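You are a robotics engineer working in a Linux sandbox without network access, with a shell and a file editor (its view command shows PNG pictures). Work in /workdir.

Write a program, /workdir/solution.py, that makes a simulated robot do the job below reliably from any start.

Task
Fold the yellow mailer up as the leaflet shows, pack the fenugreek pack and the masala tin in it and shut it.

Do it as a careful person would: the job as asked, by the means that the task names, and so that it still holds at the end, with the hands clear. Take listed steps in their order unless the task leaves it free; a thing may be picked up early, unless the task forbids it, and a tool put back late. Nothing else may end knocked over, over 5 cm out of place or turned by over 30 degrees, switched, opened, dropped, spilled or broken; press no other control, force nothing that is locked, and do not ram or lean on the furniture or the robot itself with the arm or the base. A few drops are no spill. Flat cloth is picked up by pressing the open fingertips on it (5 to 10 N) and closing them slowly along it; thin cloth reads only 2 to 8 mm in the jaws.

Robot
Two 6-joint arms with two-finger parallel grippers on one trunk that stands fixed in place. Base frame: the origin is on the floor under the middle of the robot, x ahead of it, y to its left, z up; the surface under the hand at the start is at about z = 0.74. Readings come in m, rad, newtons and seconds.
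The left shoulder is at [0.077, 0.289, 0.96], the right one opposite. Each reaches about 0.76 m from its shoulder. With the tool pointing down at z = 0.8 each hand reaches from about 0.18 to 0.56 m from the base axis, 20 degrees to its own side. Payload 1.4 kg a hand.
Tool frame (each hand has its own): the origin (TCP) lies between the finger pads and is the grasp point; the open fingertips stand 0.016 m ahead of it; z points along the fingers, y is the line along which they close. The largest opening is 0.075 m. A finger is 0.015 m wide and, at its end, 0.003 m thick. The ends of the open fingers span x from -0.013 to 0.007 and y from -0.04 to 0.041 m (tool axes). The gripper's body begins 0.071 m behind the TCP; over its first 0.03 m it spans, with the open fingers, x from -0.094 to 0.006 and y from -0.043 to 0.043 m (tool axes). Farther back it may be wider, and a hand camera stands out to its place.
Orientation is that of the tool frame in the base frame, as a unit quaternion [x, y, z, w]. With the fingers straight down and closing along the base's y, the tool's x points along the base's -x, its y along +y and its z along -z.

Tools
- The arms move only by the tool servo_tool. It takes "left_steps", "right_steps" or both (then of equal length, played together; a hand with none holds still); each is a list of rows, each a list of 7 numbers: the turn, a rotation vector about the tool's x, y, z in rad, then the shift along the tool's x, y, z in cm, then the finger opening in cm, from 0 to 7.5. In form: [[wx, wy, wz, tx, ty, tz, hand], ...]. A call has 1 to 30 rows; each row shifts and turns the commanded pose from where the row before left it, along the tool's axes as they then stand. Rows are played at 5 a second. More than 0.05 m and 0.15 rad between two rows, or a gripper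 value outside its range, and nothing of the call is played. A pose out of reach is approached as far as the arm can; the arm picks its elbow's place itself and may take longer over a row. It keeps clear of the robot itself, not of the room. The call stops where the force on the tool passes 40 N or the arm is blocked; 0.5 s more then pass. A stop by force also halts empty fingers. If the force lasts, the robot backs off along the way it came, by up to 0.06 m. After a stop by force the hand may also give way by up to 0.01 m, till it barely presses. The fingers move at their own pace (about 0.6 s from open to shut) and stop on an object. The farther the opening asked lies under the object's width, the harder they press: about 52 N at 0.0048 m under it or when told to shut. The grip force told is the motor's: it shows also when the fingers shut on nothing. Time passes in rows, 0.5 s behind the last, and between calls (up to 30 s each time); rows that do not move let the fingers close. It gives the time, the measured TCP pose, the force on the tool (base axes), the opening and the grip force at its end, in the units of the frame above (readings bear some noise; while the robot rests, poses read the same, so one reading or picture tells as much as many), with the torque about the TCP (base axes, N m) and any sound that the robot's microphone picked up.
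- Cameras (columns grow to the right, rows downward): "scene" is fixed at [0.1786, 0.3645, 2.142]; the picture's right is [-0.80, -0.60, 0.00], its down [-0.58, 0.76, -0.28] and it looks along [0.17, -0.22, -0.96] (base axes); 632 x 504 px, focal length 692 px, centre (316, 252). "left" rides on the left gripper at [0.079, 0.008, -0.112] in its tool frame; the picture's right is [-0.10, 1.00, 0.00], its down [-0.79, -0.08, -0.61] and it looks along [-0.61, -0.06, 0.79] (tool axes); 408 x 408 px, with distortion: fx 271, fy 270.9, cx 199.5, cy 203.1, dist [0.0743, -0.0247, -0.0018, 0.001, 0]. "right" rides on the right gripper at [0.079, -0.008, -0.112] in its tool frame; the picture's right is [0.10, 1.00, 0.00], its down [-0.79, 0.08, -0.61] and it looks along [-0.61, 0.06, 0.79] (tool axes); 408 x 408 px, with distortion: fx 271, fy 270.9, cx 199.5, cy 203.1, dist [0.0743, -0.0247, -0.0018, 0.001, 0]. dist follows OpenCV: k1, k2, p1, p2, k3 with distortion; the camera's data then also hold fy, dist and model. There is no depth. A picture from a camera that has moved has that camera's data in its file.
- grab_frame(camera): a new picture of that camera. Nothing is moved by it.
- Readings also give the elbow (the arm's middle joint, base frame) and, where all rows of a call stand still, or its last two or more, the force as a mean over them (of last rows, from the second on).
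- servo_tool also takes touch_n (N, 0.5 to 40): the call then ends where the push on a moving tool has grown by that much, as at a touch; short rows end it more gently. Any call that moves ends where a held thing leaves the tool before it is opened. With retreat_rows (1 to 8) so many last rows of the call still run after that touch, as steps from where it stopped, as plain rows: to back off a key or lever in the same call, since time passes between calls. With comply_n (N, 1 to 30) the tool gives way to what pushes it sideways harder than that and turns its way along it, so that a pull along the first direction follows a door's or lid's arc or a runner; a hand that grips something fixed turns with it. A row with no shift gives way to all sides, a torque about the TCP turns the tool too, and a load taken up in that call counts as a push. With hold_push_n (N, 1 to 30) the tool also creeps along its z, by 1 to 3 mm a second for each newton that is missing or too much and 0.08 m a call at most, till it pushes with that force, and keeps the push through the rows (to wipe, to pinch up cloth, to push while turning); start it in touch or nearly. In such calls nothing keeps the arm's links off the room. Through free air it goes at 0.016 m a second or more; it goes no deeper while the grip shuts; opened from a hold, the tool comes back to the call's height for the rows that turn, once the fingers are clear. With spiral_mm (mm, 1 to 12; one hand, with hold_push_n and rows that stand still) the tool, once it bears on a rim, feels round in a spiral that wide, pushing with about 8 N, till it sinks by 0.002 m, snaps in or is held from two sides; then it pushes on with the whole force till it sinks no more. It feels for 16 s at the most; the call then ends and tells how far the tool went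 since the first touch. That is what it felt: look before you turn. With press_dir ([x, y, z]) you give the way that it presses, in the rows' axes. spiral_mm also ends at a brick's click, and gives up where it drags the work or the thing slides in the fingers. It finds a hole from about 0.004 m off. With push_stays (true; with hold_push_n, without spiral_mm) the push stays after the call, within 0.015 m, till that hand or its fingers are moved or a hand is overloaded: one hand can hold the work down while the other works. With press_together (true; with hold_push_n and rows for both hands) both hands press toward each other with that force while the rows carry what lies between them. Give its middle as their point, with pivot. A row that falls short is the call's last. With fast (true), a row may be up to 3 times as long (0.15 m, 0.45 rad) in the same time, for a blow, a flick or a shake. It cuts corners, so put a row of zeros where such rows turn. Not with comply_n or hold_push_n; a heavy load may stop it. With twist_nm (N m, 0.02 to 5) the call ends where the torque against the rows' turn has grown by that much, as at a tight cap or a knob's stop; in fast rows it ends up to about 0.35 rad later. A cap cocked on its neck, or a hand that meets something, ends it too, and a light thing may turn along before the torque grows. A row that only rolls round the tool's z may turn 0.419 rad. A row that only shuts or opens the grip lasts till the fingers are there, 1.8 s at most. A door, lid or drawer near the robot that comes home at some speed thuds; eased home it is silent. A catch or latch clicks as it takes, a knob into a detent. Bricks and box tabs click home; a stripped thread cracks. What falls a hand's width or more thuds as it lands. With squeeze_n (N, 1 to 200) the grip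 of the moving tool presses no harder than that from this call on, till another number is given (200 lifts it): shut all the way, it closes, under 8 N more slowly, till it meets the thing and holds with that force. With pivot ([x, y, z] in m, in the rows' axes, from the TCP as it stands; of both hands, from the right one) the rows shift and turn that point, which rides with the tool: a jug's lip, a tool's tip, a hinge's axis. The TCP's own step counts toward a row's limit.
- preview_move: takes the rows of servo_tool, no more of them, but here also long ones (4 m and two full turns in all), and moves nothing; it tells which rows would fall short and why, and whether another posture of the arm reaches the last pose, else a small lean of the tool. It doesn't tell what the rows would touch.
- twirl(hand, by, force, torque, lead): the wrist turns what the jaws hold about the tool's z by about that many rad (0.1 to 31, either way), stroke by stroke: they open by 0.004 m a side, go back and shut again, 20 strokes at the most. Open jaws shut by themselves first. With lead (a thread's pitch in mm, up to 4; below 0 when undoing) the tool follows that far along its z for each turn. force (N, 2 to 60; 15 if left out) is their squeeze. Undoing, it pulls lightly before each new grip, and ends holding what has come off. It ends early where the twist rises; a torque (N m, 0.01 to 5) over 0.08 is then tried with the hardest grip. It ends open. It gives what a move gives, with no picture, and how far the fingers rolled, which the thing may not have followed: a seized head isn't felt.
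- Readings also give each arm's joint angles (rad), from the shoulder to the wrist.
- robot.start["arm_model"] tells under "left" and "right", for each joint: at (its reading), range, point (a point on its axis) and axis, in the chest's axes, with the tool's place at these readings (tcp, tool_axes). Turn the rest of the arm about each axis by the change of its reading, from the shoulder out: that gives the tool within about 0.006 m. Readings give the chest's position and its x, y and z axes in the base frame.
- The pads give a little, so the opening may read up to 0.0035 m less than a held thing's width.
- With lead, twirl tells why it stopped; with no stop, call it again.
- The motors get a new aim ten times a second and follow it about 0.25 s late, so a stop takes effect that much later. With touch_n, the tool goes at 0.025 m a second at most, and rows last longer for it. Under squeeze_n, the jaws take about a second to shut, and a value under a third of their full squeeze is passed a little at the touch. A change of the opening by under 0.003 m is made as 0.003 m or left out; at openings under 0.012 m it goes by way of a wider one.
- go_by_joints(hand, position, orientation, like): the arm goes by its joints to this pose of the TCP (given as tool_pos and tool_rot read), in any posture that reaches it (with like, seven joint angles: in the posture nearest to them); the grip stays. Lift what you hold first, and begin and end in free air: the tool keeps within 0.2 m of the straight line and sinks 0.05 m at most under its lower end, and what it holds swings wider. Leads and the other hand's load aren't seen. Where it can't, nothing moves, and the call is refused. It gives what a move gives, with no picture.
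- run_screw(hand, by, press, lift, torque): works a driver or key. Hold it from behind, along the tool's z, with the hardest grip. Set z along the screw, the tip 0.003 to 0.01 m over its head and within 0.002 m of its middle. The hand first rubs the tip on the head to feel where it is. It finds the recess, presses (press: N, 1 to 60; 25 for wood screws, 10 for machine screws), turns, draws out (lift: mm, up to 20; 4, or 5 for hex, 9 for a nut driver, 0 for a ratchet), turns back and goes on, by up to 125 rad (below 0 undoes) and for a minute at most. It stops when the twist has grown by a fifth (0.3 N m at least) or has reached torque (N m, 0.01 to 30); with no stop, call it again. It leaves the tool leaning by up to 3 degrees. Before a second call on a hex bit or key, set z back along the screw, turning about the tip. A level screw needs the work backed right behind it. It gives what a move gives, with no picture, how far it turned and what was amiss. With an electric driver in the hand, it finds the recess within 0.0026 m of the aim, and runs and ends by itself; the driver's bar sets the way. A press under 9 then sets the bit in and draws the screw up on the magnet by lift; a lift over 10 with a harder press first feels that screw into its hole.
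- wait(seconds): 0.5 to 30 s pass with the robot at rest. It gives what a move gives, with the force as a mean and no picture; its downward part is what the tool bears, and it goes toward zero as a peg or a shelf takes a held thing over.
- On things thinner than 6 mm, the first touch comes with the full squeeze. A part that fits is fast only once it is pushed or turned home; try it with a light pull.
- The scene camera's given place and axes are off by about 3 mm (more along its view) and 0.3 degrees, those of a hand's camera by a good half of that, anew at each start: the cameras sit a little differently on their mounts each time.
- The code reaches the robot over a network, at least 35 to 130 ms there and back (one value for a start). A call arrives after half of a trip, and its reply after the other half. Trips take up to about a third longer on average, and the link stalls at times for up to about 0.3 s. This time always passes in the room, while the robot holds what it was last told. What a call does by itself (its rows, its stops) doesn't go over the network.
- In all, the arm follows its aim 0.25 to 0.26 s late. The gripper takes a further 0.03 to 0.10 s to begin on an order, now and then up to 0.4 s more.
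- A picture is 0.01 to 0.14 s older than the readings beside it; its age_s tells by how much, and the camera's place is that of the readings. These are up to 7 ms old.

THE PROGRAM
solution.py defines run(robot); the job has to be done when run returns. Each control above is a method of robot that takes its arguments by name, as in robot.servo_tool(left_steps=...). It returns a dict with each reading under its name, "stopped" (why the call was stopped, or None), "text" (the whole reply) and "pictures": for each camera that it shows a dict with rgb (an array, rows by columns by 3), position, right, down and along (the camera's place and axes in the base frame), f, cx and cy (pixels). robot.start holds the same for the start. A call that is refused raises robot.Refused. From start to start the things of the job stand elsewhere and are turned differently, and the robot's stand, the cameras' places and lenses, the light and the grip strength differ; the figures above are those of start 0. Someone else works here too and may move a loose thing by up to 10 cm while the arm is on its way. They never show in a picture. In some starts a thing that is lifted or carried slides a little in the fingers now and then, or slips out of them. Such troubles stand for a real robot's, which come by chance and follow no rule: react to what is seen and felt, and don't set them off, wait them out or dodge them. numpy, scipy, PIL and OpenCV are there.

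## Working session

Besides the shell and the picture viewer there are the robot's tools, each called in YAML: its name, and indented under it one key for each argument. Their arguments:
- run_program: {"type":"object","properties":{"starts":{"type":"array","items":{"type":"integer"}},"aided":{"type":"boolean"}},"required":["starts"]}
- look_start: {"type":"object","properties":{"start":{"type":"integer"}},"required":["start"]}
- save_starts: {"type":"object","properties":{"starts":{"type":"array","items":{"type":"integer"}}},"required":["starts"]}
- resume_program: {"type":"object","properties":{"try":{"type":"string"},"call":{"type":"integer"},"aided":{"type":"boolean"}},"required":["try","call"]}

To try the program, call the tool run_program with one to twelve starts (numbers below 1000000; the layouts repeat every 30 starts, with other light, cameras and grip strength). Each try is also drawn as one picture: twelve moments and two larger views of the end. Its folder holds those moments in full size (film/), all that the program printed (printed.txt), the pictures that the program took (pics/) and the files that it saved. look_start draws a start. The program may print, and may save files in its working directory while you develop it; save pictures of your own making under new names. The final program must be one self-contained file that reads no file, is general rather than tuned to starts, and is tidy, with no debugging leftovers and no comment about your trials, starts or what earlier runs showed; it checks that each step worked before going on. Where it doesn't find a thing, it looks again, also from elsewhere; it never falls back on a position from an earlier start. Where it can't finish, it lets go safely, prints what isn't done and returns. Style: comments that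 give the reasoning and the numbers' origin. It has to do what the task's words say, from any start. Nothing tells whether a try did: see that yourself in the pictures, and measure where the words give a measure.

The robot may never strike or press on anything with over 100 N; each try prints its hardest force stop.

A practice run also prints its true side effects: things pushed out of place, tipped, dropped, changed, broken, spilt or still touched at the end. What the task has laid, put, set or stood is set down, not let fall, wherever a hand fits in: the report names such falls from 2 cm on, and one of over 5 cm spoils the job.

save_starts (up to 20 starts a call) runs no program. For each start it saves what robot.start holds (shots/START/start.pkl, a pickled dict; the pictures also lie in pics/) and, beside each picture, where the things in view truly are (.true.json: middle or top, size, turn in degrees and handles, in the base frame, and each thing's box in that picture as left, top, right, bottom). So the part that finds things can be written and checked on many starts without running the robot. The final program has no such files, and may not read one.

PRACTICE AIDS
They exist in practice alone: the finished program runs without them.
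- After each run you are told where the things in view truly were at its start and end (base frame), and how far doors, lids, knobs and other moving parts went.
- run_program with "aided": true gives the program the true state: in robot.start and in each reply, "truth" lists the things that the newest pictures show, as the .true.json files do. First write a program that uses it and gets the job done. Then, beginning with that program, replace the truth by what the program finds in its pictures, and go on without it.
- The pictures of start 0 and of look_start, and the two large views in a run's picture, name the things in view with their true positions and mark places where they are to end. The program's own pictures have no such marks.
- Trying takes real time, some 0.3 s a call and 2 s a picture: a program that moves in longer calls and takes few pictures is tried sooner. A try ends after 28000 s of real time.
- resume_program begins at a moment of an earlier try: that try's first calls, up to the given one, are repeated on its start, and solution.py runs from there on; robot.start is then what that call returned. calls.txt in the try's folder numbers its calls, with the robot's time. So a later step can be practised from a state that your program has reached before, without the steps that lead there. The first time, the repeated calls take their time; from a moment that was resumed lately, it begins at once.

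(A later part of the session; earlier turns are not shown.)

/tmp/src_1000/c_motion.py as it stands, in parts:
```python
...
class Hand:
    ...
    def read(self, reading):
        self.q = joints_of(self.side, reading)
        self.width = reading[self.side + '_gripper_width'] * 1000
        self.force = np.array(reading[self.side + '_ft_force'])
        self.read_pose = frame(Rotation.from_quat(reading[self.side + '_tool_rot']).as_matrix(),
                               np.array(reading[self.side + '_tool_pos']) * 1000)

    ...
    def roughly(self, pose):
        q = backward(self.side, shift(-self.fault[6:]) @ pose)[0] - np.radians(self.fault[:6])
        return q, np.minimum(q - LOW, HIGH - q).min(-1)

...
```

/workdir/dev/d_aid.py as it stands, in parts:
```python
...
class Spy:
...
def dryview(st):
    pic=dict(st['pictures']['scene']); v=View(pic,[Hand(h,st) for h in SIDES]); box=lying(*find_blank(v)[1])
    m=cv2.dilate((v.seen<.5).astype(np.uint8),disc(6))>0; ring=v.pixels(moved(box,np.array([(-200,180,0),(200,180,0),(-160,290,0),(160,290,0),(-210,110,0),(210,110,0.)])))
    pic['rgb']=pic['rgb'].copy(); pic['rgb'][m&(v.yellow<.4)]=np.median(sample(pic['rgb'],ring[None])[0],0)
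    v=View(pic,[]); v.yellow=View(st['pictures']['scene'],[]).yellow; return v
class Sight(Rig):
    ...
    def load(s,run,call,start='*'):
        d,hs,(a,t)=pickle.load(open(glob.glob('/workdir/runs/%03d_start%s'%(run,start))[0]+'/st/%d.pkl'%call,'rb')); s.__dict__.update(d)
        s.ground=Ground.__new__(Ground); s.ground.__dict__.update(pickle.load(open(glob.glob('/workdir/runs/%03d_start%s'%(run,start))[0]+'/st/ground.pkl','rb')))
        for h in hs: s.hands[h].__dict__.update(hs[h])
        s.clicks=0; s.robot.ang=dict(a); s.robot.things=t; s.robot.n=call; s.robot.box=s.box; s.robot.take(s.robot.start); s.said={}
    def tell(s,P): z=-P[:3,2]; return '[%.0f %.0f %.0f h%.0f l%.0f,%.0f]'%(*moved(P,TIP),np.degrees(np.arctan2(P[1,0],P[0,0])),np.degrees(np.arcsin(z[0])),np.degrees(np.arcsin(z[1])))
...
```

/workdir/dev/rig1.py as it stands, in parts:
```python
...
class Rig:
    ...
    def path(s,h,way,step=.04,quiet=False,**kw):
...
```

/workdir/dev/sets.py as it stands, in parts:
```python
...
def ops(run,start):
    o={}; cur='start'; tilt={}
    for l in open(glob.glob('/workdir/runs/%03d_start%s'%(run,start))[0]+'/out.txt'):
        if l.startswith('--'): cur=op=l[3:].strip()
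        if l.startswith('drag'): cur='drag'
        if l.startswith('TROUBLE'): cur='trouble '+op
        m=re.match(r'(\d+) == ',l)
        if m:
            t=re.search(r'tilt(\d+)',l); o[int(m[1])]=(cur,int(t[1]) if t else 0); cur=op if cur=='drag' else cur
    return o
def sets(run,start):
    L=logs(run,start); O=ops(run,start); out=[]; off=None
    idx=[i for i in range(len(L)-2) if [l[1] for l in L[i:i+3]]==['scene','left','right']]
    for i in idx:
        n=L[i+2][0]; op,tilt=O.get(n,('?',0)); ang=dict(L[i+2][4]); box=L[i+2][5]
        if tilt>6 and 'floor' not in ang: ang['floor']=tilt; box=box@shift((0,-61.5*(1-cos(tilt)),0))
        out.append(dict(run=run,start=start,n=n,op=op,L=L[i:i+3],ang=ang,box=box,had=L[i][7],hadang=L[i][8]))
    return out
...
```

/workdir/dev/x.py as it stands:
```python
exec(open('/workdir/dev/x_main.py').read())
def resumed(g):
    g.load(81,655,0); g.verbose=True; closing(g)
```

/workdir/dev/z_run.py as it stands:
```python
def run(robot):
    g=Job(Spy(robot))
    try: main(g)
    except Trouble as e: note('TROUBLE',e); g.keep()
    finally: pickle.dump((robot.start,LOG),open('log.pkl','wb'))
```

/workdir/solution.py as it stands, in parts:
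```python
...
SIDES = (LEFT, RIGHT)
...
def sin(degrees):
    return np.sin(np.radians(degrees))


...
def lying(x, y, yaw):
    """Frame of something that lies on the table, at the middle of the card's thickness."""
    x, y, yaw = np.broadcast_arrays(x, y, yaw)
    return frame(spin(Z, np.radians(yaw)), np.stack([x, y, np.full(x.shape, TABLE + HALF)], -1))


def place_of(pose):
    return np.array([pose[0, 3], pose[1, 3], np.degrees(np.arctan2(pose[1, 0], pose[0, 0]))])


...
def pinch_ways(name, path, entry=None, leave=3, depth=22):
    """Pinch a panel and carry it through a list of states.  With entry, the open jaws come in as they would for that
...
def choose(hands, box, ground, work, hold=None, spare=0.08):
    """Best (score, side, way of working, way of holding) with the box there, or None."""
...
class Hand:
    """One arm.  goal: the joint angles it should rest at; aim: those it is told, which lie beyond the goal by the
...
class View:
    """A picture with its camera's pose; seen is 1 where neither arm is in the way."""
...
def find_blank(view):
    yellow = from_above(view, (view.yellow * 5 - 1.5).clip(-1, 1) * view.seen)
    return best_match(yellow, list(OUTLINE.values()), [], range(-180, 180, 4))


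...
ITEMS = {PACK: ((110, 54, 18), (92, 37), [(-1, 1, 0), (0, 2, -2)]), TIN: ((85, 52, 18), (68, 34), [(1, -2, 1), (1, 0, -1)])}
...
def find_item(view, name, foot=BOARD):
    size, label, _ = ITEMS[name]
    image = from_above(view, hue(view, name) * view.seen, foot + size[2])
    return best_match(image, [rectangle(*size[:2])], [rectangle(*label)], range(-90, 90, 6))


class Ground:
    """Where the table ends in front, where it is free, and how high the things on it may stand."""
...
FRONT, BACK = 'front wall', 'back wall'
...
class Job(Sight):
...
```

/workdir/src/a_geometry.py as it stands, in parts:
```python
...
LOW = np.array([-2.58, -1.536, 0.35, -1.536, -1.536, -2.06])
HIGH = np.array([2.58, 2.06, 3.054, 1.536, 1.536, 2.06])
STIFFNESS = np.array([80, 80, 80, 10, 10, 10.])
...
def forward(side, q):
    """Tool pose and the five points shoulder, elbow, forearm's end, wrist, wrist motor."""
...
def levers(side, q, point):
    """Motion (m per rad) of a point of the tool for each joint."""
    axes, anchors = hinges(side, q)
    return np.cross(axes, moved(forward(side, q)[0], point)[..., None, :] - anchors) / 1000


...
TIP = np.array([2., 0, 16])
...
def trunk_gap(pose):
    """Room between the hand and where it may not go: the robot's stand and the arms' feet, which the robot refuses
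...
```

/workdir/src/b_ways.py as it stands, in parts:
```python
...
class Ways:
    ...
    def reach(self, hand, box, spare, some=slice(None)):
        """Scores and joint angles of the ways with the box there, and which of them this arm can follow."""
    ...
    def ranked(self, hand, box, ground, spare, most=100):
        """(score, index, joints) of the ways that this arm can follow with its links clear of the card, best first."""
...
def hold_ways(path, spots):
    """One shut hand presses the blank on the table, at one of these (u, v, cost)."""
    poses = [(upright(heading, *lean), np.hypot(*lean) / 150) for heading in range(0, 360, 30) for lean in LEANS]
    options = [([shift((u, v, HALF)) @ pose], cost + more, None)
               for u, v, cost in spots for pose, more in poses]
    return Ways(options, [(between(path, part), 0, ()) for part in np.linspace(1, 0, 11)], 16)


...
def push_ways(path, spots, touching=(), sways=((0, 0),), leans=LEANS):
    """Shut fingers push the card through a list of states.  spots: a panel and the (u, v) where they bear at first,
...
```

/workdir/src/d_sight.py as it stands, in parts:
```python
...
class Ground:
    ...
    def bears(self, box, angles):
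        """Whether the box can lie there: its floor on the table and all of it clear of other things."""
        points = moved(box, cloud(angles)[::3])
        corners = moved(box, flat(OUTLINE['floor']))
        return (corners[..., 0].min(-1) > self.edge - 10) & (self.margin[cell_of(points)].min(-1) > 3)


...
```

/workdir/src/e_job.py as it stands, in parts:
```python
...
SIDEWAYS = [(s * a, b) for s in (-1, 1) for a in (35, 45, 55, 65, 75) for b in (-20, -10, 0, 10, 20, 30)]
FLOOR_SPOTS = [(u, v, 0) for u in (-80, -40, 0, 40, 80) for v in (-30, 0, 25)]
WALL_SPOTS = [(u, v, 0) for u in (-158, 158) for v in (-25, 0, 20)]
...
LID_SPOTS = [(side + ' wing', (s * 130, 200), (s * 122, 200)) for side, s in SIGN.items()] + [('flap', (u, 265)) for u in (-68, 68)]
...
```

```bash
cd /workdir; sed -i "s/o={}; cur='start'; tilt={}/o={}; cur=op='start'; tilt={}/" dev/sets.py; cat > /tmp/t6.py <<'E'
exec(open('/workdir/dev/sets.py').read())
import collections
for r in sorted(glob.glob('/workdir/runs/0[678]*_start*')):
    run,st=re.findall(r'(\d+)_start(\d+)',r)[0]; run=int(run)
    if run<72 or not os.path.exists(r+'/log.pkl'): continue
    try: S=sets(run,st)
    except Exception as e: print(r,'ERR',e); continue
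    print(run,st,len(S),' '.join(''.join(w[0] for w in d['op'].split() if w not in('not',)) for d in S))
E
python3 /tmp/t6.py
```

```text
72 0 7 s bwl0 bwl1 fwl0 fwl1 fwu0 tbwu0
72 10 17 s bwl0 bwl1 bwl2 bwl3 bwl4 bwl5 bwl6 bwl7 bwl8 bwl9 d fwl0 fwl1 tfwu0 fwl2 fwu1
72 19 34 s bwl0 bwl1 bwl2 bwl3 bwl4 bwl5 d fwl0 tfwl1 ll0 d fwl2 fwl3 fwl4 fwl5 fwl6 fwl7 tfwu0 fwl8 fwu1 d bwu0 tlfei0 d lbei0 d rfei0 rbei0 trwl0 d lwl0 rwl1 lwl1
72 5 16 s bwl0 bwl1 bwl2 bwl3 bwl4 bwl5 bwl6 bwl7 bwl8 bwl9 d tfwl0 fwl1 fwl2 fwu0
72 8 21 s bwl0 bwl1 bwl2 bwl3 bwl4 bwl5 bwl6 bwl7 bwl8 bwl9 fwl0 fwl1 fwl2 fwl3 fwl4 fwl5 fwl6 fwl7 fwl8 fwl9
73 0 9 s tbwl0 tbwl1 tbwl2 tbwl3 tbwl4 tbwl5 tbwl6 tbwl7
73 10 9 s tbwl0 tbwl1 tbwl2 tbwl3 tbwl4 tbwl5 tbwl6 tbwl7
73 13 10 s tbwl0 d tbwl1 tbwl2 tbwl3 tbwl4 tbwl5 tbwl6 tbwl7
73 19 9 s tbwl0 tbwl1 bwl2 tbwl3 tbwl4 tbwl5 tbwl6 tbwl7
73 21 10 s d tbwl0 tbwl1 tbwl2 tbwl3 tbwl4 tbwl5 tbwl6 tbwl7
73 3 15 s bwl0 ll0 tfwl0 tfwl1 tfwl2 tfwl3 tfwl4 tfwl5 d tfwl6 tfwl7 d fwl8 fwl9
73 5 21 s tbwl0 tbwl1 tbwl2 tbwl3 tbwl4 tbwl5 d ll0 ll1 d tfwl0 tfwl1 tfwl2 tfwl3 fwl4 fwl5 tfwl6 tfwl7 tfwl8 tfwl9
73 8 17 s tbwl0 tbwl1 tbwl2 bwl3 d ll0 tfwl0 tfwl1 tfwl2 tfwl3 tfwl4 tfwl5 tfwl6 tfwl7 tfwl8 tfwl9
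74 10 3 s ts ts
74 19 6 s s s d s s
74 3 5 s s s d ts
75 10 7 s s ts d s d ts
75 19 5 s s ts ts ts
75 3 5 s s ts ts ts
76 0 22 s bwl0 ll0 fwl0 tfwl1 tfwl2 d fwu0 bwu0 bwu1 lfei0 d lbei0 d rfei0 rbei0 rwl0 lwl0 rwl0 trwl1 lwl0 tlwl1
76 10 29 s bwl0 d ll0 ll1 d fwl0 d fwl1 fwl2 fwl3 d fwu0 bwu0 bwu1 lfei0 d lbei0 rfei0 rbei0 d rwl0 d lwl0 rwl0 trwl1 d lwl0 tlwl1
76 13 7 s bwl0 bwl1 d ll0 ll1 ll2
76 21 27 s tbwl0 tbwl1 tbwl2 tbwl3 tbwl4 bwl5 d ll0 d fwl0 d fwl1 fwl2 fwl3 d fwu0 d bwu0 lfei0 d lbei0 rfei0 rbei0 rbei1 rbei2 rbei3
76 5 15 s bwl0 ll0 d fwl0 tfwl1 tfwl2 tfwl3 tfwl4 tfwl5 tfwl6 d tfwl7 tfwl8 tfwl9
76 8 5 s bwl0 tll0 tll1 tll2
77 0 2 d s
78 0 4 d s d s
79 0 2 d s
80 0 7 d s d s tfpp0 tfpp1 tfpp2
81 0 14 d s d s d tfpp0 mtp0 d rwf0 rwf1 d tlwf0 d lwf1
82 0 4 d fb0 ff0 ff1
83 1 22 s bwl0 ll0 fwl0 fwl1 tfwl2 fwl3 d fwu0 bwu0 lfei0 d lbei0 rfei0 rbei0 rwl0 lwl0 trwl0 tlwl0 rwl1 d lwl1
83 12 26 s tbwl0 d ll0 d tfwl0 fwl1 fwl2 fwl3 d fwu0 bwu0 lfei0 d lbei0 rfei0 rbei0 rwl0 lwl0 d rwl0 rwl1 d lwl0 d tlwl1
83 14 5 s bwl0 ll0 ll1 ll2
83 17 22 s bwl0 d ll0 tfwl0 tfwl1 fwl2 tfwl3 fwu0 d bwu0 lfei0 d lbei0 rfei0 rbei0 d rwl0 rwl1 rwl2 d lwl0
83 2 29 s bwl0 ll0 fwl0 d fwl1 fwl2 d tfwu0 fwu1 bwu0 bwu1 lfei0 d lbei0 rfei0 rbei0 d rwl0 d lwl0 d trwl0 d lwl0 d rwl1 d lwl1
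83 3 22 s bwl0 ll0 d fwl0 fwl1 d fwu0 bwu0 lfei0 d lbei0 rfei0 rbei0 rwl0 lwl0 d rwl0 d trwl1 lwl0 lwl1
83 4 27 s bwl0 d ll0 d fwl0 fwl1 tfwl2 d tfwu0 d fwu1 bwu0 bwu1 lfei0 d lbei0 rfei0 rbei0 rwl0 lwl0 d rwl0 trwl1 d lwl0 lwl1
83 6 27 s bwl0 ll0 ll1 d fwl0 tfwl1 d tfwu0 d fwu1 bwu0 bwu1 bwu2 lfei0 d lbei0 rfei0 rbei0 rwl0 lwl0 d rwl0 trwl1 d tlwl0 lwl1
83 7 26 s bwl0 ll0 ll1 fwl0 d fwl1 d fwu0 bwu0 lfei0 d lbei0 rfei0 rbei0 d rwl0 lwl0 lwl1 d rwl0 rwl1 d tlwl0 d tlwl1
83 9 33 s bwl0 ll0 fwl0 tfwl1 fwl2 fwl3 d fwu0 bwu0 lfei0 d lbei0 d rfei0 rbei0 d rwl0 lwl0 d rwl0 tlwl0 d fpp0 mtp0 rwf0 d lwf0 d fb0 d ff0 s0
84 12 5 rwl0 trwl1 d tlwl0 tlwl1
85 3 0 
86 3 16 s d s lfei0 d lbei0 d rfei0 d rbei0 trwl0 lwl0 rwl1 rwl0 d lwl0
87 0 2 d fb0
88 0 3 fb0 d s0
89 0 4 fb0 d d s0
```

```bash
cd /workdir; cat /tmp/t2.py | head -20; cat util.py; cat > /tmp/t7.py <<'E'
import sys,os,runpy,time,pickle,numpy as np
os.makedirs('/tmp/t7',exist_ok=True); os.chdir('/tmp/t7'); sys.path.insert(0,'/workdir')
exec(open('/workdir/solution.py').read())
from util import load
def fresh(s):
    st,tr=load(s); st['truth']=[]
    class Rb: start=st; Refused=Exception
    g=Job(Spy(Rb())); v=dryview(st); g.box=lying(*find_blank(View(st['pictures']['scene'],[Hand(h,st) for h in SIDES]))[1])
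    g.ground=Ground(v,g.box,[find_item(v,n)[1] for n in ITEMS]); return g
def front(ang,to):
    A=lambda *n:sum(ang.get(k,0) for k in n)
    slope = A('floor', FRONT); steep = max(slope, min(slope + 42, 80))
    floor = np.degrees(np.arcsin(np.clip(sin(A('floor')) - 51 / 123 * (sin(steep) - sin(slope)), 0, 1)))
    ch=[{'floor': 0, FRONT: min(88,to)}, {'floor': 0, FRONT: to}]
    return pinch_ways(FRONT,[ang]+[{**ang,**c} for c in ch],{**ang,'floor': floor, FRONT: steep - floor})
if __name__=='__main__':
  ang={BACK:27,'floor':27}; W={to:front(ang,to) for to in (140,120,100,85)}
  print([round(w.merit.max(),2) for w in W.values()])
  for s in range(30):
    g=fresh(s); g.angles=ang
    print(s,place_of(g.box),'edge %.0f'%g.ground.edge,[(lambda b:b and '%.2f%s'%(b[0],b[1][0]))(choose(g.hands,g.box,g.ground,w)) for w in W.values()])
E
N=1 true; cat src/a_*.py src/b_*.py src/c_*.py src/d_*.py dev/d_aid.py src/e_*.py dev/z_run.py dev/x.py > solution.py; python3 /tmp/t7.py
```

```text
import os; os.makedirs('/tmp/w',exist_ok=True); os.chdir('/tmp/w')
import runpy,sys,pickle,glob,numpy as np
globals().update(runpy.run_path('/workdir/solution.py'))
def job(run,call,start):
    st,_=pickle.load(open('/workdir/runs/%03d_start%d/log.pkl'%(run,start),'rb'))
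    class Rb: start=st; Refused=Exception
    g=Job(Spy(Rb())); g.load(run,call,start); return g
import json,pickle,cv2,numpy as np
def load(s):
    st=pickle.load(open(f'/workdir/shots/{s}/start.pkl','rb'))
    tr={}
    for c in ['left','right','scene']:
        for t in json.load(open(f'/workdir/shots/{s}/pics/000_{c}.true.json'))['things']: tr[t['name']]=t
    return st,tr
def project(cam,P):
    P=np.asarray(P,float); d=P-np.array(cam['position'])
    x=d@np.array(cam['right']); y=d@np.array(cam['down']); z=d@np.array(cam['along'])
    x=x/z;y=y/z
    if cam.get('dist') is not None:
        k1,k2,p1,p2,k3=cam['dist']; r2=x*x+y*y
        g=1+k1*r2+k2*r2*r2+k3*r2**3
        x,y=x*g+2*p1*x*y+p2*(r2+2*x*x), y*g+p1*(r2+2*y*y)+2*p2*x*y
    return np.stack([cam['f']*x+cam['cx'],cam.get('fy',cam['f'])*y+cam['cy']],-1)
def boxframe(tr):
    a=np.array(tr['yellow mailer left inner wall']['pivot'])-np.array(tr['yellow mailer right inner wall']['pivot']) if 'yellow mailer left inner wall' in tr and 'yellow mailer right inner wall' in tr else None
    yaw=np.radians(tr['yellow mailer']['yaw']) if a is None else np.arctan2(-a[1],-a[0])
    c=np.array(tr['yellow mailer']['centre'])
    return c,yaw
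def rectify(cam,c,yaw,z,xr=(-.27,.27),yr=(-.16,.34),res=0.0005,rgb=None):
    u=np.arange(xr[0],xr[1],res); v=np.arange(yr[1],yr[0],-res)
    U,V=np.meshgrid(u,v)
    P=np.stack([c[0]+U*np.cos(yaw)-V*np.sin(yaw),c[1]+U*np.sin(yaw)+V*np.cos(yaw),U*0+z],-1)
    q=project(cam,P).astype(np.float32)
    return cv2.remap(cam['rgb'] if rgb is None else rgb,q[...,0],q[...,1],cv2.INTER_CUBIC)
[np.float64(0.74), np.float64(0.74), np.float64(0.74), np.float64(0.74)]
0 [400. 164. -64.] edge 240 ['1.63l', '1.74l', '1.74l', '1.74r']
1 [360. 192. -80.] edge 92 ['0.74l', '1.61r', '1.61r', '1.61r']
2 [ 320.  228. -112.] edge 92 [None, '1.05l', '1.05l', '1.05l']
3 [400.  68. -68.] edge 152 [None, '1.48l', '1.67r', '1.67r']
4 [472. 100. -76.] edge 304 [None, '1.74l', '1.74l', '1.74r']
5 [ 372.   44. -112.] edge 92 [None, '1.50r', '1.64l', '1.64l']
6 [ 452.  148. -124.] edge 248 ['1.63r', '1.63r', '1.74l', '1.74l']
7 [ 388.   96. -112.] edge 92 [None, '1.01l', '1.64l', '1.64l']
8 [436. 284. -68.] edge 244 [None, '1.74l', '1.74l', '1.74l']
9 [ 348.  132. -128.] edge 156 [None, '1.43l', '1.64l', '1.64l']
10 [504. 192. -64.] edge 300 [None, '1.74l', '1.74l', '1.74l']
11 [328. 124. -76.] edge 92 [None, '1.31r', '1.31r', '1.31r']
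12 [460.  96. -76.] edge 288 ['0.73l', '1.74l', '1.74l', '1.74r']
13 [292. 248. -92.] edge 164 [None, None, None, None]
14 [420. 340. -96.] edge 244 [None, '1.55l', '1.74l', '1.74l']
15 [388. 128. -68.] edge 160 ['1.73l', '1.74l', '1.74r', '1.74r']
16 [396. 268. -88.] edge 200 [None, '1.57l', '1.64l', '1.64l']
17 [488. 208. -24.] edge 92 ['1.74l', '1.74l', '1.74l', '1.74l']
18 [444. 172. -80.] edge 92 [None, '1.74l', '1.74l', '1.74r']
19 [348.  84. -92.] edge 156 [None, None, None, None]
20 [ 372.  152. -120.] edge 184 ['1.52r', '1.52r', '1.64l', '1.64l']
21 [496. 276. -88.] edge 288 [None, None, '1.74l', '1.74l']
22 [ 404.  208. -104.] edge 200 ['1.63r', '1.63r', '1.70l', '1.70l']
23 [ 416.  184. -104.] edge 240 ['1.63r', '1.63r', '1.74l', '1.74r']
24 [400. 148. -96.] edge 92 ['1.63r', '1.66l', '1.74r', '1.74r']
25 [356.  96. -92.] edge 92 [None, None, None, None]
26 [340. 184. -92.] edge 92 [None, None, None, None]
27 [376. 168. -72.] edge 92 ['1.22l', '1.66l', '1.66l', '1.66l']
28 [448. 192. -72.] edge 248 [None, '1.74l', '1.74l', '1.74l']
29 [304. 156. -88.] edge 101 [None, None, None, None]
```

```bash
cd /workdir; cat > /tmp/t8.py <<'E'
exec(open('/tmp/t7.py').read().split("if __name__")[0])
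ang={BACK:27,'floor':27}; w=front(ang,110)
for s in (13,19,25,26,29):
    g=fresh(s); g.angles=ang; p=place_of(g.box); print(s,p)
    for side,h in g.hands.items():
        P=g.box@w.poses; q,m=h.roughly(P); t=trunk_gap(P); i=np.minimum(m,.08+(t-5)/120).min(1).argmax(); print('  ',side,(m[i]*100).round(),t[i].round(),np.minimum(q[i]-LOW,HIGH-q[i]).argmin(1))
    for dx in (0,15,30,45):
        print('   dx',dx,' '.join(('%.1f'%b[0] if (b:=choose(g.hands,lying(*(p+(dx,dy,0))),g.ground,w,None,.1)) else ' - ')+('+' if g.ground.bears(lying(*(p+(dx,dy,0))),ang) else ' ') for dy in range(-160,161,40)))
E
python3 /tmp/t8.py
```

```text
13 [292. 248. -92.]
   left [26. 15. 18. 27. 39. 59. 70.] [-18. -13. -13. -13.  -5.  20.  38.] [2 2 2 2 2 2 3]
   right [-11. -11. -11. -11. -11. -11. -11.] [-20. -20. -16. -15.  -2.  22.  40.] [2 2 2 2 2 2 2]
   dx 0  -    -    -    - +  - +  - +  - +  -   1.2 
   dx 15  -    -    -    -    - +  - +  - +  - + 1.3 
   dx 30  -    -    -    -    -    -    - +  - + 1.5 
   dx 45  -    -    -    -    -    -    -    -   1.5 
19 [348.  84. -92.]
   left [24. 19. 25. 39. 55. 78. 74.] [17. 12. 31. 42. 57. 79. 97.] [2 2 2 2 2 2 3]
   right [117. 123. 126. 130. 121. 104.  83.] [14.  9. 27. 38. 54. 75. 97.] [2 2 2 3 3 3 3]
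   dx 0  -    -    - +  - +  - +  - +  - +  -    -  
   dx 15 1.4  1.4  1.4+ 1.4+ 1.4+ 1.4  1.4  1.3  1.3 
   dx 30 1.7  1.7  1.7  1.7  1.7  1.7  1.6  1.6  1.6 
   dx 45 1.7  1.7  1.7  1.7  1.7  1.7  1.7  1.6  1.6 
25 [356.  96. -92.]
   left [25. 20. 26. 41. 57. 80. 71.] [ 22.  20.  37.  50.  65.  87. 105.] [2 2 2 2 2 5 3]
   right [124. 131. 134. 127. 116.  97.  72.] [ 19.  17.  35.  46.  62.  83. 105.] [2 2 2 3 2 2 2]
   dx 0 0.8   -    -    -    - +  - +  - +  -    -  
   dx 15 1.6  1.6  1.6  1.6  1.6  1.6+ 1.5+ 1.4  1.5 
   dx 30 1.7  1.7  1.7  1.7  1.7  1.7  1.6  1.6  1.6 
   dx 45 1.7  1.7  1.7  1.7  1.7  1.7  1.7  1.6  1.7 
26 [340. 184. -92.]
   left [19. 16. 21. 35. 43. 44. 45.] [13.  4. 23. 34. 49. 71. 89.] [5 2 2 2 5 5 5]
   right [118. 109. 106.  97.  86.  65.  31.] [11. -0. 18. 29. 45. 66. 87.] [2 2 2 2 2 2 2]
   dx 0  -    -    - +  - +  - +  -    -    -    -  
   dx 15 1.2  1.2  1.2  1.2  1.2+ 1.2  1.2  1.2  1.2 
   dx 30 1.6  1.6  1.6  1.6  1.4  1.4  1.5  1.5  1.5 
   dx 45 1.7  1.7  1.7  1.7  1.6  1.6  1.6  1.6  1.6 
29 [304. 156. -88.]
   left [47. 39. 41. 49. 60. 77. 66.] [-11. -13. -13.  -7.   8.  33.  49.] [2 2 2 2 2 2 3]
   right [56. 68. 68. 62. 54. 35.  5.] [ -4. -13. -13.  -6.   9.  34.  53.] [3 3 3 3 3 3 3]
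   dx 0  -    -    -    - +  - +  -    -    -    -  
   dx 15  -    -    -    -    - +  - +  - +  - +  -  
   dx 30  -    -    -    -    -    -    -    -    -  
   dx 45  -    -    -   0.8  0.8  0.8  0.8   -    -  
```

```bash
cd /workdir; cat > /tmp/t8.py <<'E'
exec(open('/tmp/t7.py').read().split("if __name__")[0])
G={s:fresh(s) for s in (13,19,25,26,29,2,11,1,7)}
for b in (27,35,42,50,60,75):
    ang={BACK:b,'floor':b}; w=front(ang,110); w2=front(ang,140)
    print(b,*['%d:%s/%s'%(s,*[('%.1f%s'%(c[0],c[1][0]) if (c:=choose(g.hands,g.box,g.ground,x)) else '-') for x in (w,w2)]) for s,g in G.items()])
G={s:fresh(s) for s in range(30)}
for to in (70,85,100,136):
    ang={BACK:27}; path=[ang,{BACK:(27+to)/2,'lid':8},{BACK:to,'lid':16}]
    w=push_ways(path,LID_SPOTS,(BACK,'lid'),[(0,0),(0,-20),(0,-40)],SIDEWAYS); h=hold_ways(path,FLOOR_SPOTS+WALL_SPOTS)
    print(to,round(w.merit.max()+h.merit.max()-.8,2),*['%d:%s'%(s,'%.1f%s'%(c[0],c[1][0]) if (c:=choose(g.hands,g.box,g.ground,w,h)) else '-') for s,g in G.items()])
E
python3 /tmp/t8.py
```

```text
27 13:-/- 19:-/- 25:-/- 26:-/- 29:-/- 2:1.0l/- 11:1.3r/- 1:1.6r/0.7l 7:1.6l/-
35 13:-/- 19:1.7l/1.3r 25:1.7r/1.5r 26:1.6l/1.2r 29:-/- 2:1.6l/1.0r 11:1.6l/- 1:1.7l/- 7:1.7r/1.7r
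42 13:-/- 19:1.8r/0.9r 25:1.8r/0.9r 26:1.8l/1.7r 29:1.1r/0.9r 2:1.7l/1.1r 11:1.8r/- 1:1.8l/- 7:1.8r/1.8r
50 13:-/- 19:1.9r/- 25:1.9r/- 26:1.9l/0.6r 29:1.3r/- 2:1.9l/0.9r 11:1.9l/- 1:1.9l/- 7:1.9r/1.6rTraceback (most recent call last):
  File "/tmp/t8.py", line 4, in <module>
    ang={BACK:b,'floor':b}; w=front(ang,110); w2=front(ang,140)
                                                 ~~~~~^^^^^^^^^
  File "<string>", line 15, in front
  File "<string>", line 447, in pinch_ways
  File "<string>", line 329, in __init__
Trouble: the card leaves no room for the hand
```

```bash
cd /workdir; cat > /tmp/t8.py <<'E'
exec(open('/tmp/t7.py').read().split("if __name__")[0])
G={s:fresh(s) for s in (13,19,25,26,29,2,11,1,7)}
for b in (55,60,68,75):
    ang={BACK:b,'floor':b}; w=front(ang,100); w2=front(ang,85)
    print(b,*['%d:%s/%s'%(s,*[('%.1f%s'%(c[0],c[1][0]) if (c:=choose(g.hands,g.box,g.ground,x)) else '-') for x in (w,w2)]) for s,g in G.items()])
G={s:fresh(s) for s in range(30)}
for to in (70,100,136):
    ang={BACK:27}; path=[ang,{BACK:(27+to)/2,'lid':8},{BACK:to,'lid':16}]
    w=push_ways(path,LID_SPOTS,(BACK,'lid'),[(0,0),(0,-20),(0,-40)],SIDEWAYS); h=hold_ways(path,FLOOR_SPOTS+WALL_SPOTS)
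    print(to,round(w.merit.max()+h.merit.max()-.8,2),*['%d:%s'%(s,'%.1f%s'%(c[0],c[1][0]) if (c:=choose(g.hands,g.box,g.ground,w,h)) else '-') for s,g in G.items()])
E
python3 /tmp/t8.py
```

```text
55 13:-/- 19:2.0l/2.0l 25:2.0l/2.0l 26:2.0l/2.0l 29:1.4r/- 2:2.0l/2.0l 11:2.0l/2.0l 1:2.0l/2.0l 7:2.0l/2.0l
60 13:-/- 19:2.0l/2.0l 25:2.0l/2.0l 26:2.0l/2.0l 29:1.4r/- 2:2.0l/2.0l 11:2.0l/2.0l 1:2.0l/2.0l 7:2.0l/2.0l
68 13:-/- 19:2.0l/2.0l 25:2.0l/2.0l 26:2.0l/2.0l 29:1.4r/- 2:2.0l/2.0l 11:2.0l/2.0l 1:2.0l/2.0l 7:2.0l/2.0l
75 13:-/- 19:2.0l/2.0l 25:2.0l/2.0l 26:2.0l/2.0l 29:1.4r/- 2:2.0l/2.0l 11:2.0l/2.0l 1:2.0l/2.0l 7:2.0l/2.0l
70 0.85 0:0.9l 1:0.2l 2:1.6r 3:1.1l 4:0.3l 5:1.4r 6:1.6r 7:1.5r 8:-1.7l 9:1.6r 10:-0.7l 11:0.8l 12:0.5l 13:1.3r 14:-0.6r 15:0.9l 16:-0.2r 17:-0.1l 18:-0.1l 19:0.9r 20:1.6r 21:- 22:1.3r 23:1.1r 24:0.4r 25:0.9r 26:0.1l 27:0.8l 28:0.0l 29:0.3r
100 0.82 0:0.5l 1:0.0r 2:1.5r 3:1.0l 4:-0.1l 5:1.4r 6:1.6r 7:1.5r 8:-1.9l 9:1.5r 10:-0.9l 11:0.5l 12:0.2l 13:0.9r 14:-0.7r 15:0.8l 16:-0.2r 17:-0.3l 18:-0.4l 19:0.8r 20:1.5r 21:- 22:1.2r 23:1.1r 24:0.2r 25:0.9r 26:0.0r 27:0.4l 28:-0.4l 29:0.0r
136 0.68 0:-0.9l 1:-0.2r 2:0.8r 3:0.2l 4:-0.5l 5:0.7r 6:1.1r 7:1.2r 8:-2.5l 9:0.7r 10:-1.2l 11:0.1r 12:0.1l 13:-0.4r 14:-0.9r 15:-0.8l 16:-0.3r 17:- 18:-0.7l 19:0.4r 20:0.9r 21:- 22:1.2r 23:1.0r 24:-0.2r 25:0.6r 26:-1.0r 27:-0.9l 28:-1.1l 29:-0.7r
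```

```bash
cd /workdir; cat > /tmp/t8.py <<'E'
exec(open('/tmp/t7.py').read().split("if __name__")[0])
for s in (13,29):
  g=fresh(s); p=place_of(g.box)
  for b in (45,55,70):
    ang={BACK:b,'floor':b}; w=front(ang,100)
    for side,h in g.hands.items():
        P=g.box@w.poses; q,m=h.roughly(P); t=trunk_gap(P); aimed=forward(side, q - levers(side, q, TIP)[..., 2] * w.press / STIFFNESS)[0]
        i=np.minimum(m,.08+(t-5)/120).min(1).argmax(); print(s,b,'  ',side,(m[i]*100).round(),t[i].round(),np.minimum(q[i]-LOW,HIGH-q[i]).argmin(1),len(w.reach(h,g.box,.08)[2]),len(w.ranked(h,g.box,g.ground,.08)),g.tell(w.poses[i,-1]))
    for dx in (0,15,30):
        print('   dx',dx,' '.join(('%.1f'%b[0] if (b:=choose(g.hands,lying(*(p+(dx,dy,0))),g.ground,w,None,.1)) else ' - ')+('+' if g.ground.bears(lying(*(p+(dx,dy,0))),ang) else ' ') for dy in range(-160,161,40)))
E
python3 /tmp/t8.py
```

```text
13 45    left [30. 38. 39. 37. 33. 41. 42.] [24. 26. 41. 19.  0. 13. 26.] [5 5 5 2 2 5 5] 0 0 [-56 -54 41 h-177 l-15,10]
13 45    right [63. 52. 47. 57. 60. 50. 37.] [17. 20. 36. 12. -4.  8. 20.] [2 2 2 2 2 2 2] 0 0 [-11 -54 43 h-6 l30,9]
   dx 0  -    -    -    - +  - +  - +  - +  - + 1.5 
   dx 15 1.3  1.3  1.3  1.3  1.3+ 1.3+ 1.3+ 1.3+ 1.7 
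   dx 30 1.6  1.6  1.6  1.6  1.6  1.6  1.6+ 1.6+ 1.8 
13 55    left [ 5. 20. 21. 19. 20. 24. 27.] [43. 50. 60. 27.  0. 11. 24.] [5 5 5 5 5 5 5] 0 0 [-35 -54 43 h-174 l-30,9]
13 55    right [47. 36. 31. 52. 60. 50. 37.] [42. 44. 54. 25. -4.  8. 20.] [2 2 2 2 2 2 2] 0 0 [-11 -54 43 h-6 l30,9]
   dx 0  -    -    -    - +  - +  - +  - +  - + 1.7 
   dx 15 1.4  1.4  1.4  1.4  1.4+ 1.4+ 1.4+ 1.4+ 1.9 
   dx 30 1.8  1.8  1.8  1.8  1.8  1.8  1.8+ 1.8+ 2.0 
13 70    left [ 6. 17. 17. 11. 10. 15. 19.] [86. 87. 90. 40.  1. 12. 24.] [5 5 5 5 5 5 5] 0 0 [-51 -54 43 h-174 l-30,9]
13 70    right [ 93.  80.  79.  99. 108. 103.  96.] [94. 86. 89. 37. -4.  7. 17.] [2 2 2 2 2 2 2] 0 0 [-16 -53 47 h-10 l45,7]
   dx 0  -    -    -    - +  - +  - +  - +  - + 1.7 
   dx 15 1.4  1.4  1.4  1.4  1.4+ 1.4+ 1.4+ 1.4+ 1.9 
   dx 30 1.8  1.8  1.8  1.8  1.8  1.8  1.8+ 1.8+ 2.0 
29 45    left [35. 51. 51. 59. 68. 61. 53.] [42. 34. 45. 18. 12. 25. 36.] [3 3 3 3 3 3 3] 49 0 [56 -54 41 h177 l15,10]
29 45    right [80. 85. 89. 84. 83. 90. 96.] [38. 35. 46. 18. 14. 24. 35.] [2 2 2 2 2 2 4] 25 8 [61 -53 47 h-10 l45,7]
   dx 0 1.2  1.2  1.2  1.2+ 1.2+ 1.2+ 1.2+ 1.2+ 1.2 
   dx 15 1.6  1.6  1.6  1.6  1.6+ 1.6+ 1.6+ 1.6+ 1.6 
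   dx 30 1.8  1.8  1.8  1.8  1.8  1.8  1.8  1.8  1.8 
29 55    left [28. 44. 44. 55. 68. 61. 53.] [72. 63. 71. 28. 12. 25. 36.] [3 3 3 3 3 3 3] 49 0 [56 -54 41 h177 l15,10]
29 55    right [90. 95. 98. 87. 83. 90. 96.] [69. 62. 72. 29. 14. 24. 35.] [2 2 2 2 2 2 4] 23 8 [61 -53 47 h-10 l45,7]
   dx 0 1.4  1.4  1.4  1.4+ 1.4+ 1.4+ 1.4+ 1.3+ 1.3 
   dx 15 1.7  1.7  1.7  1.7  1.7+ 1.7+ 1.7+ 1.7+ 1.7+
   dx 30 2.0  2.0  2.0  2.0  2.0  2.0  2.0  2.0  2.0 
29 70    left [20. 36. 36. 48. 68. 61. 53.] [117. 107. 110.  47.  12.  25.  36.] [3 3 3 3 3 3 3] 48 0 [56 -54 41 h177 l15,10]
29 70    right [108. 111. 112.  92.  83.  90.  96.] [115. 107. 111.  48.  14.  24.  35.] [2 2 2 2 2 2 4] 20 8 [61 -53 47 h-10 l45,7]
   dx 0 1.4  1.4  1.4  1.4+ 1.4+ 1.4+ 1.4+ 1.4+ 1.4+
   dx 15 1.7  1.7  1.7  1.7  1.7+ 1.7+ 1.7+ 1.7+ 1.7+
   dx 30 2.0  2.0  2.0  2.0  2.0  2.0  2.0  2.0  2.0 
```

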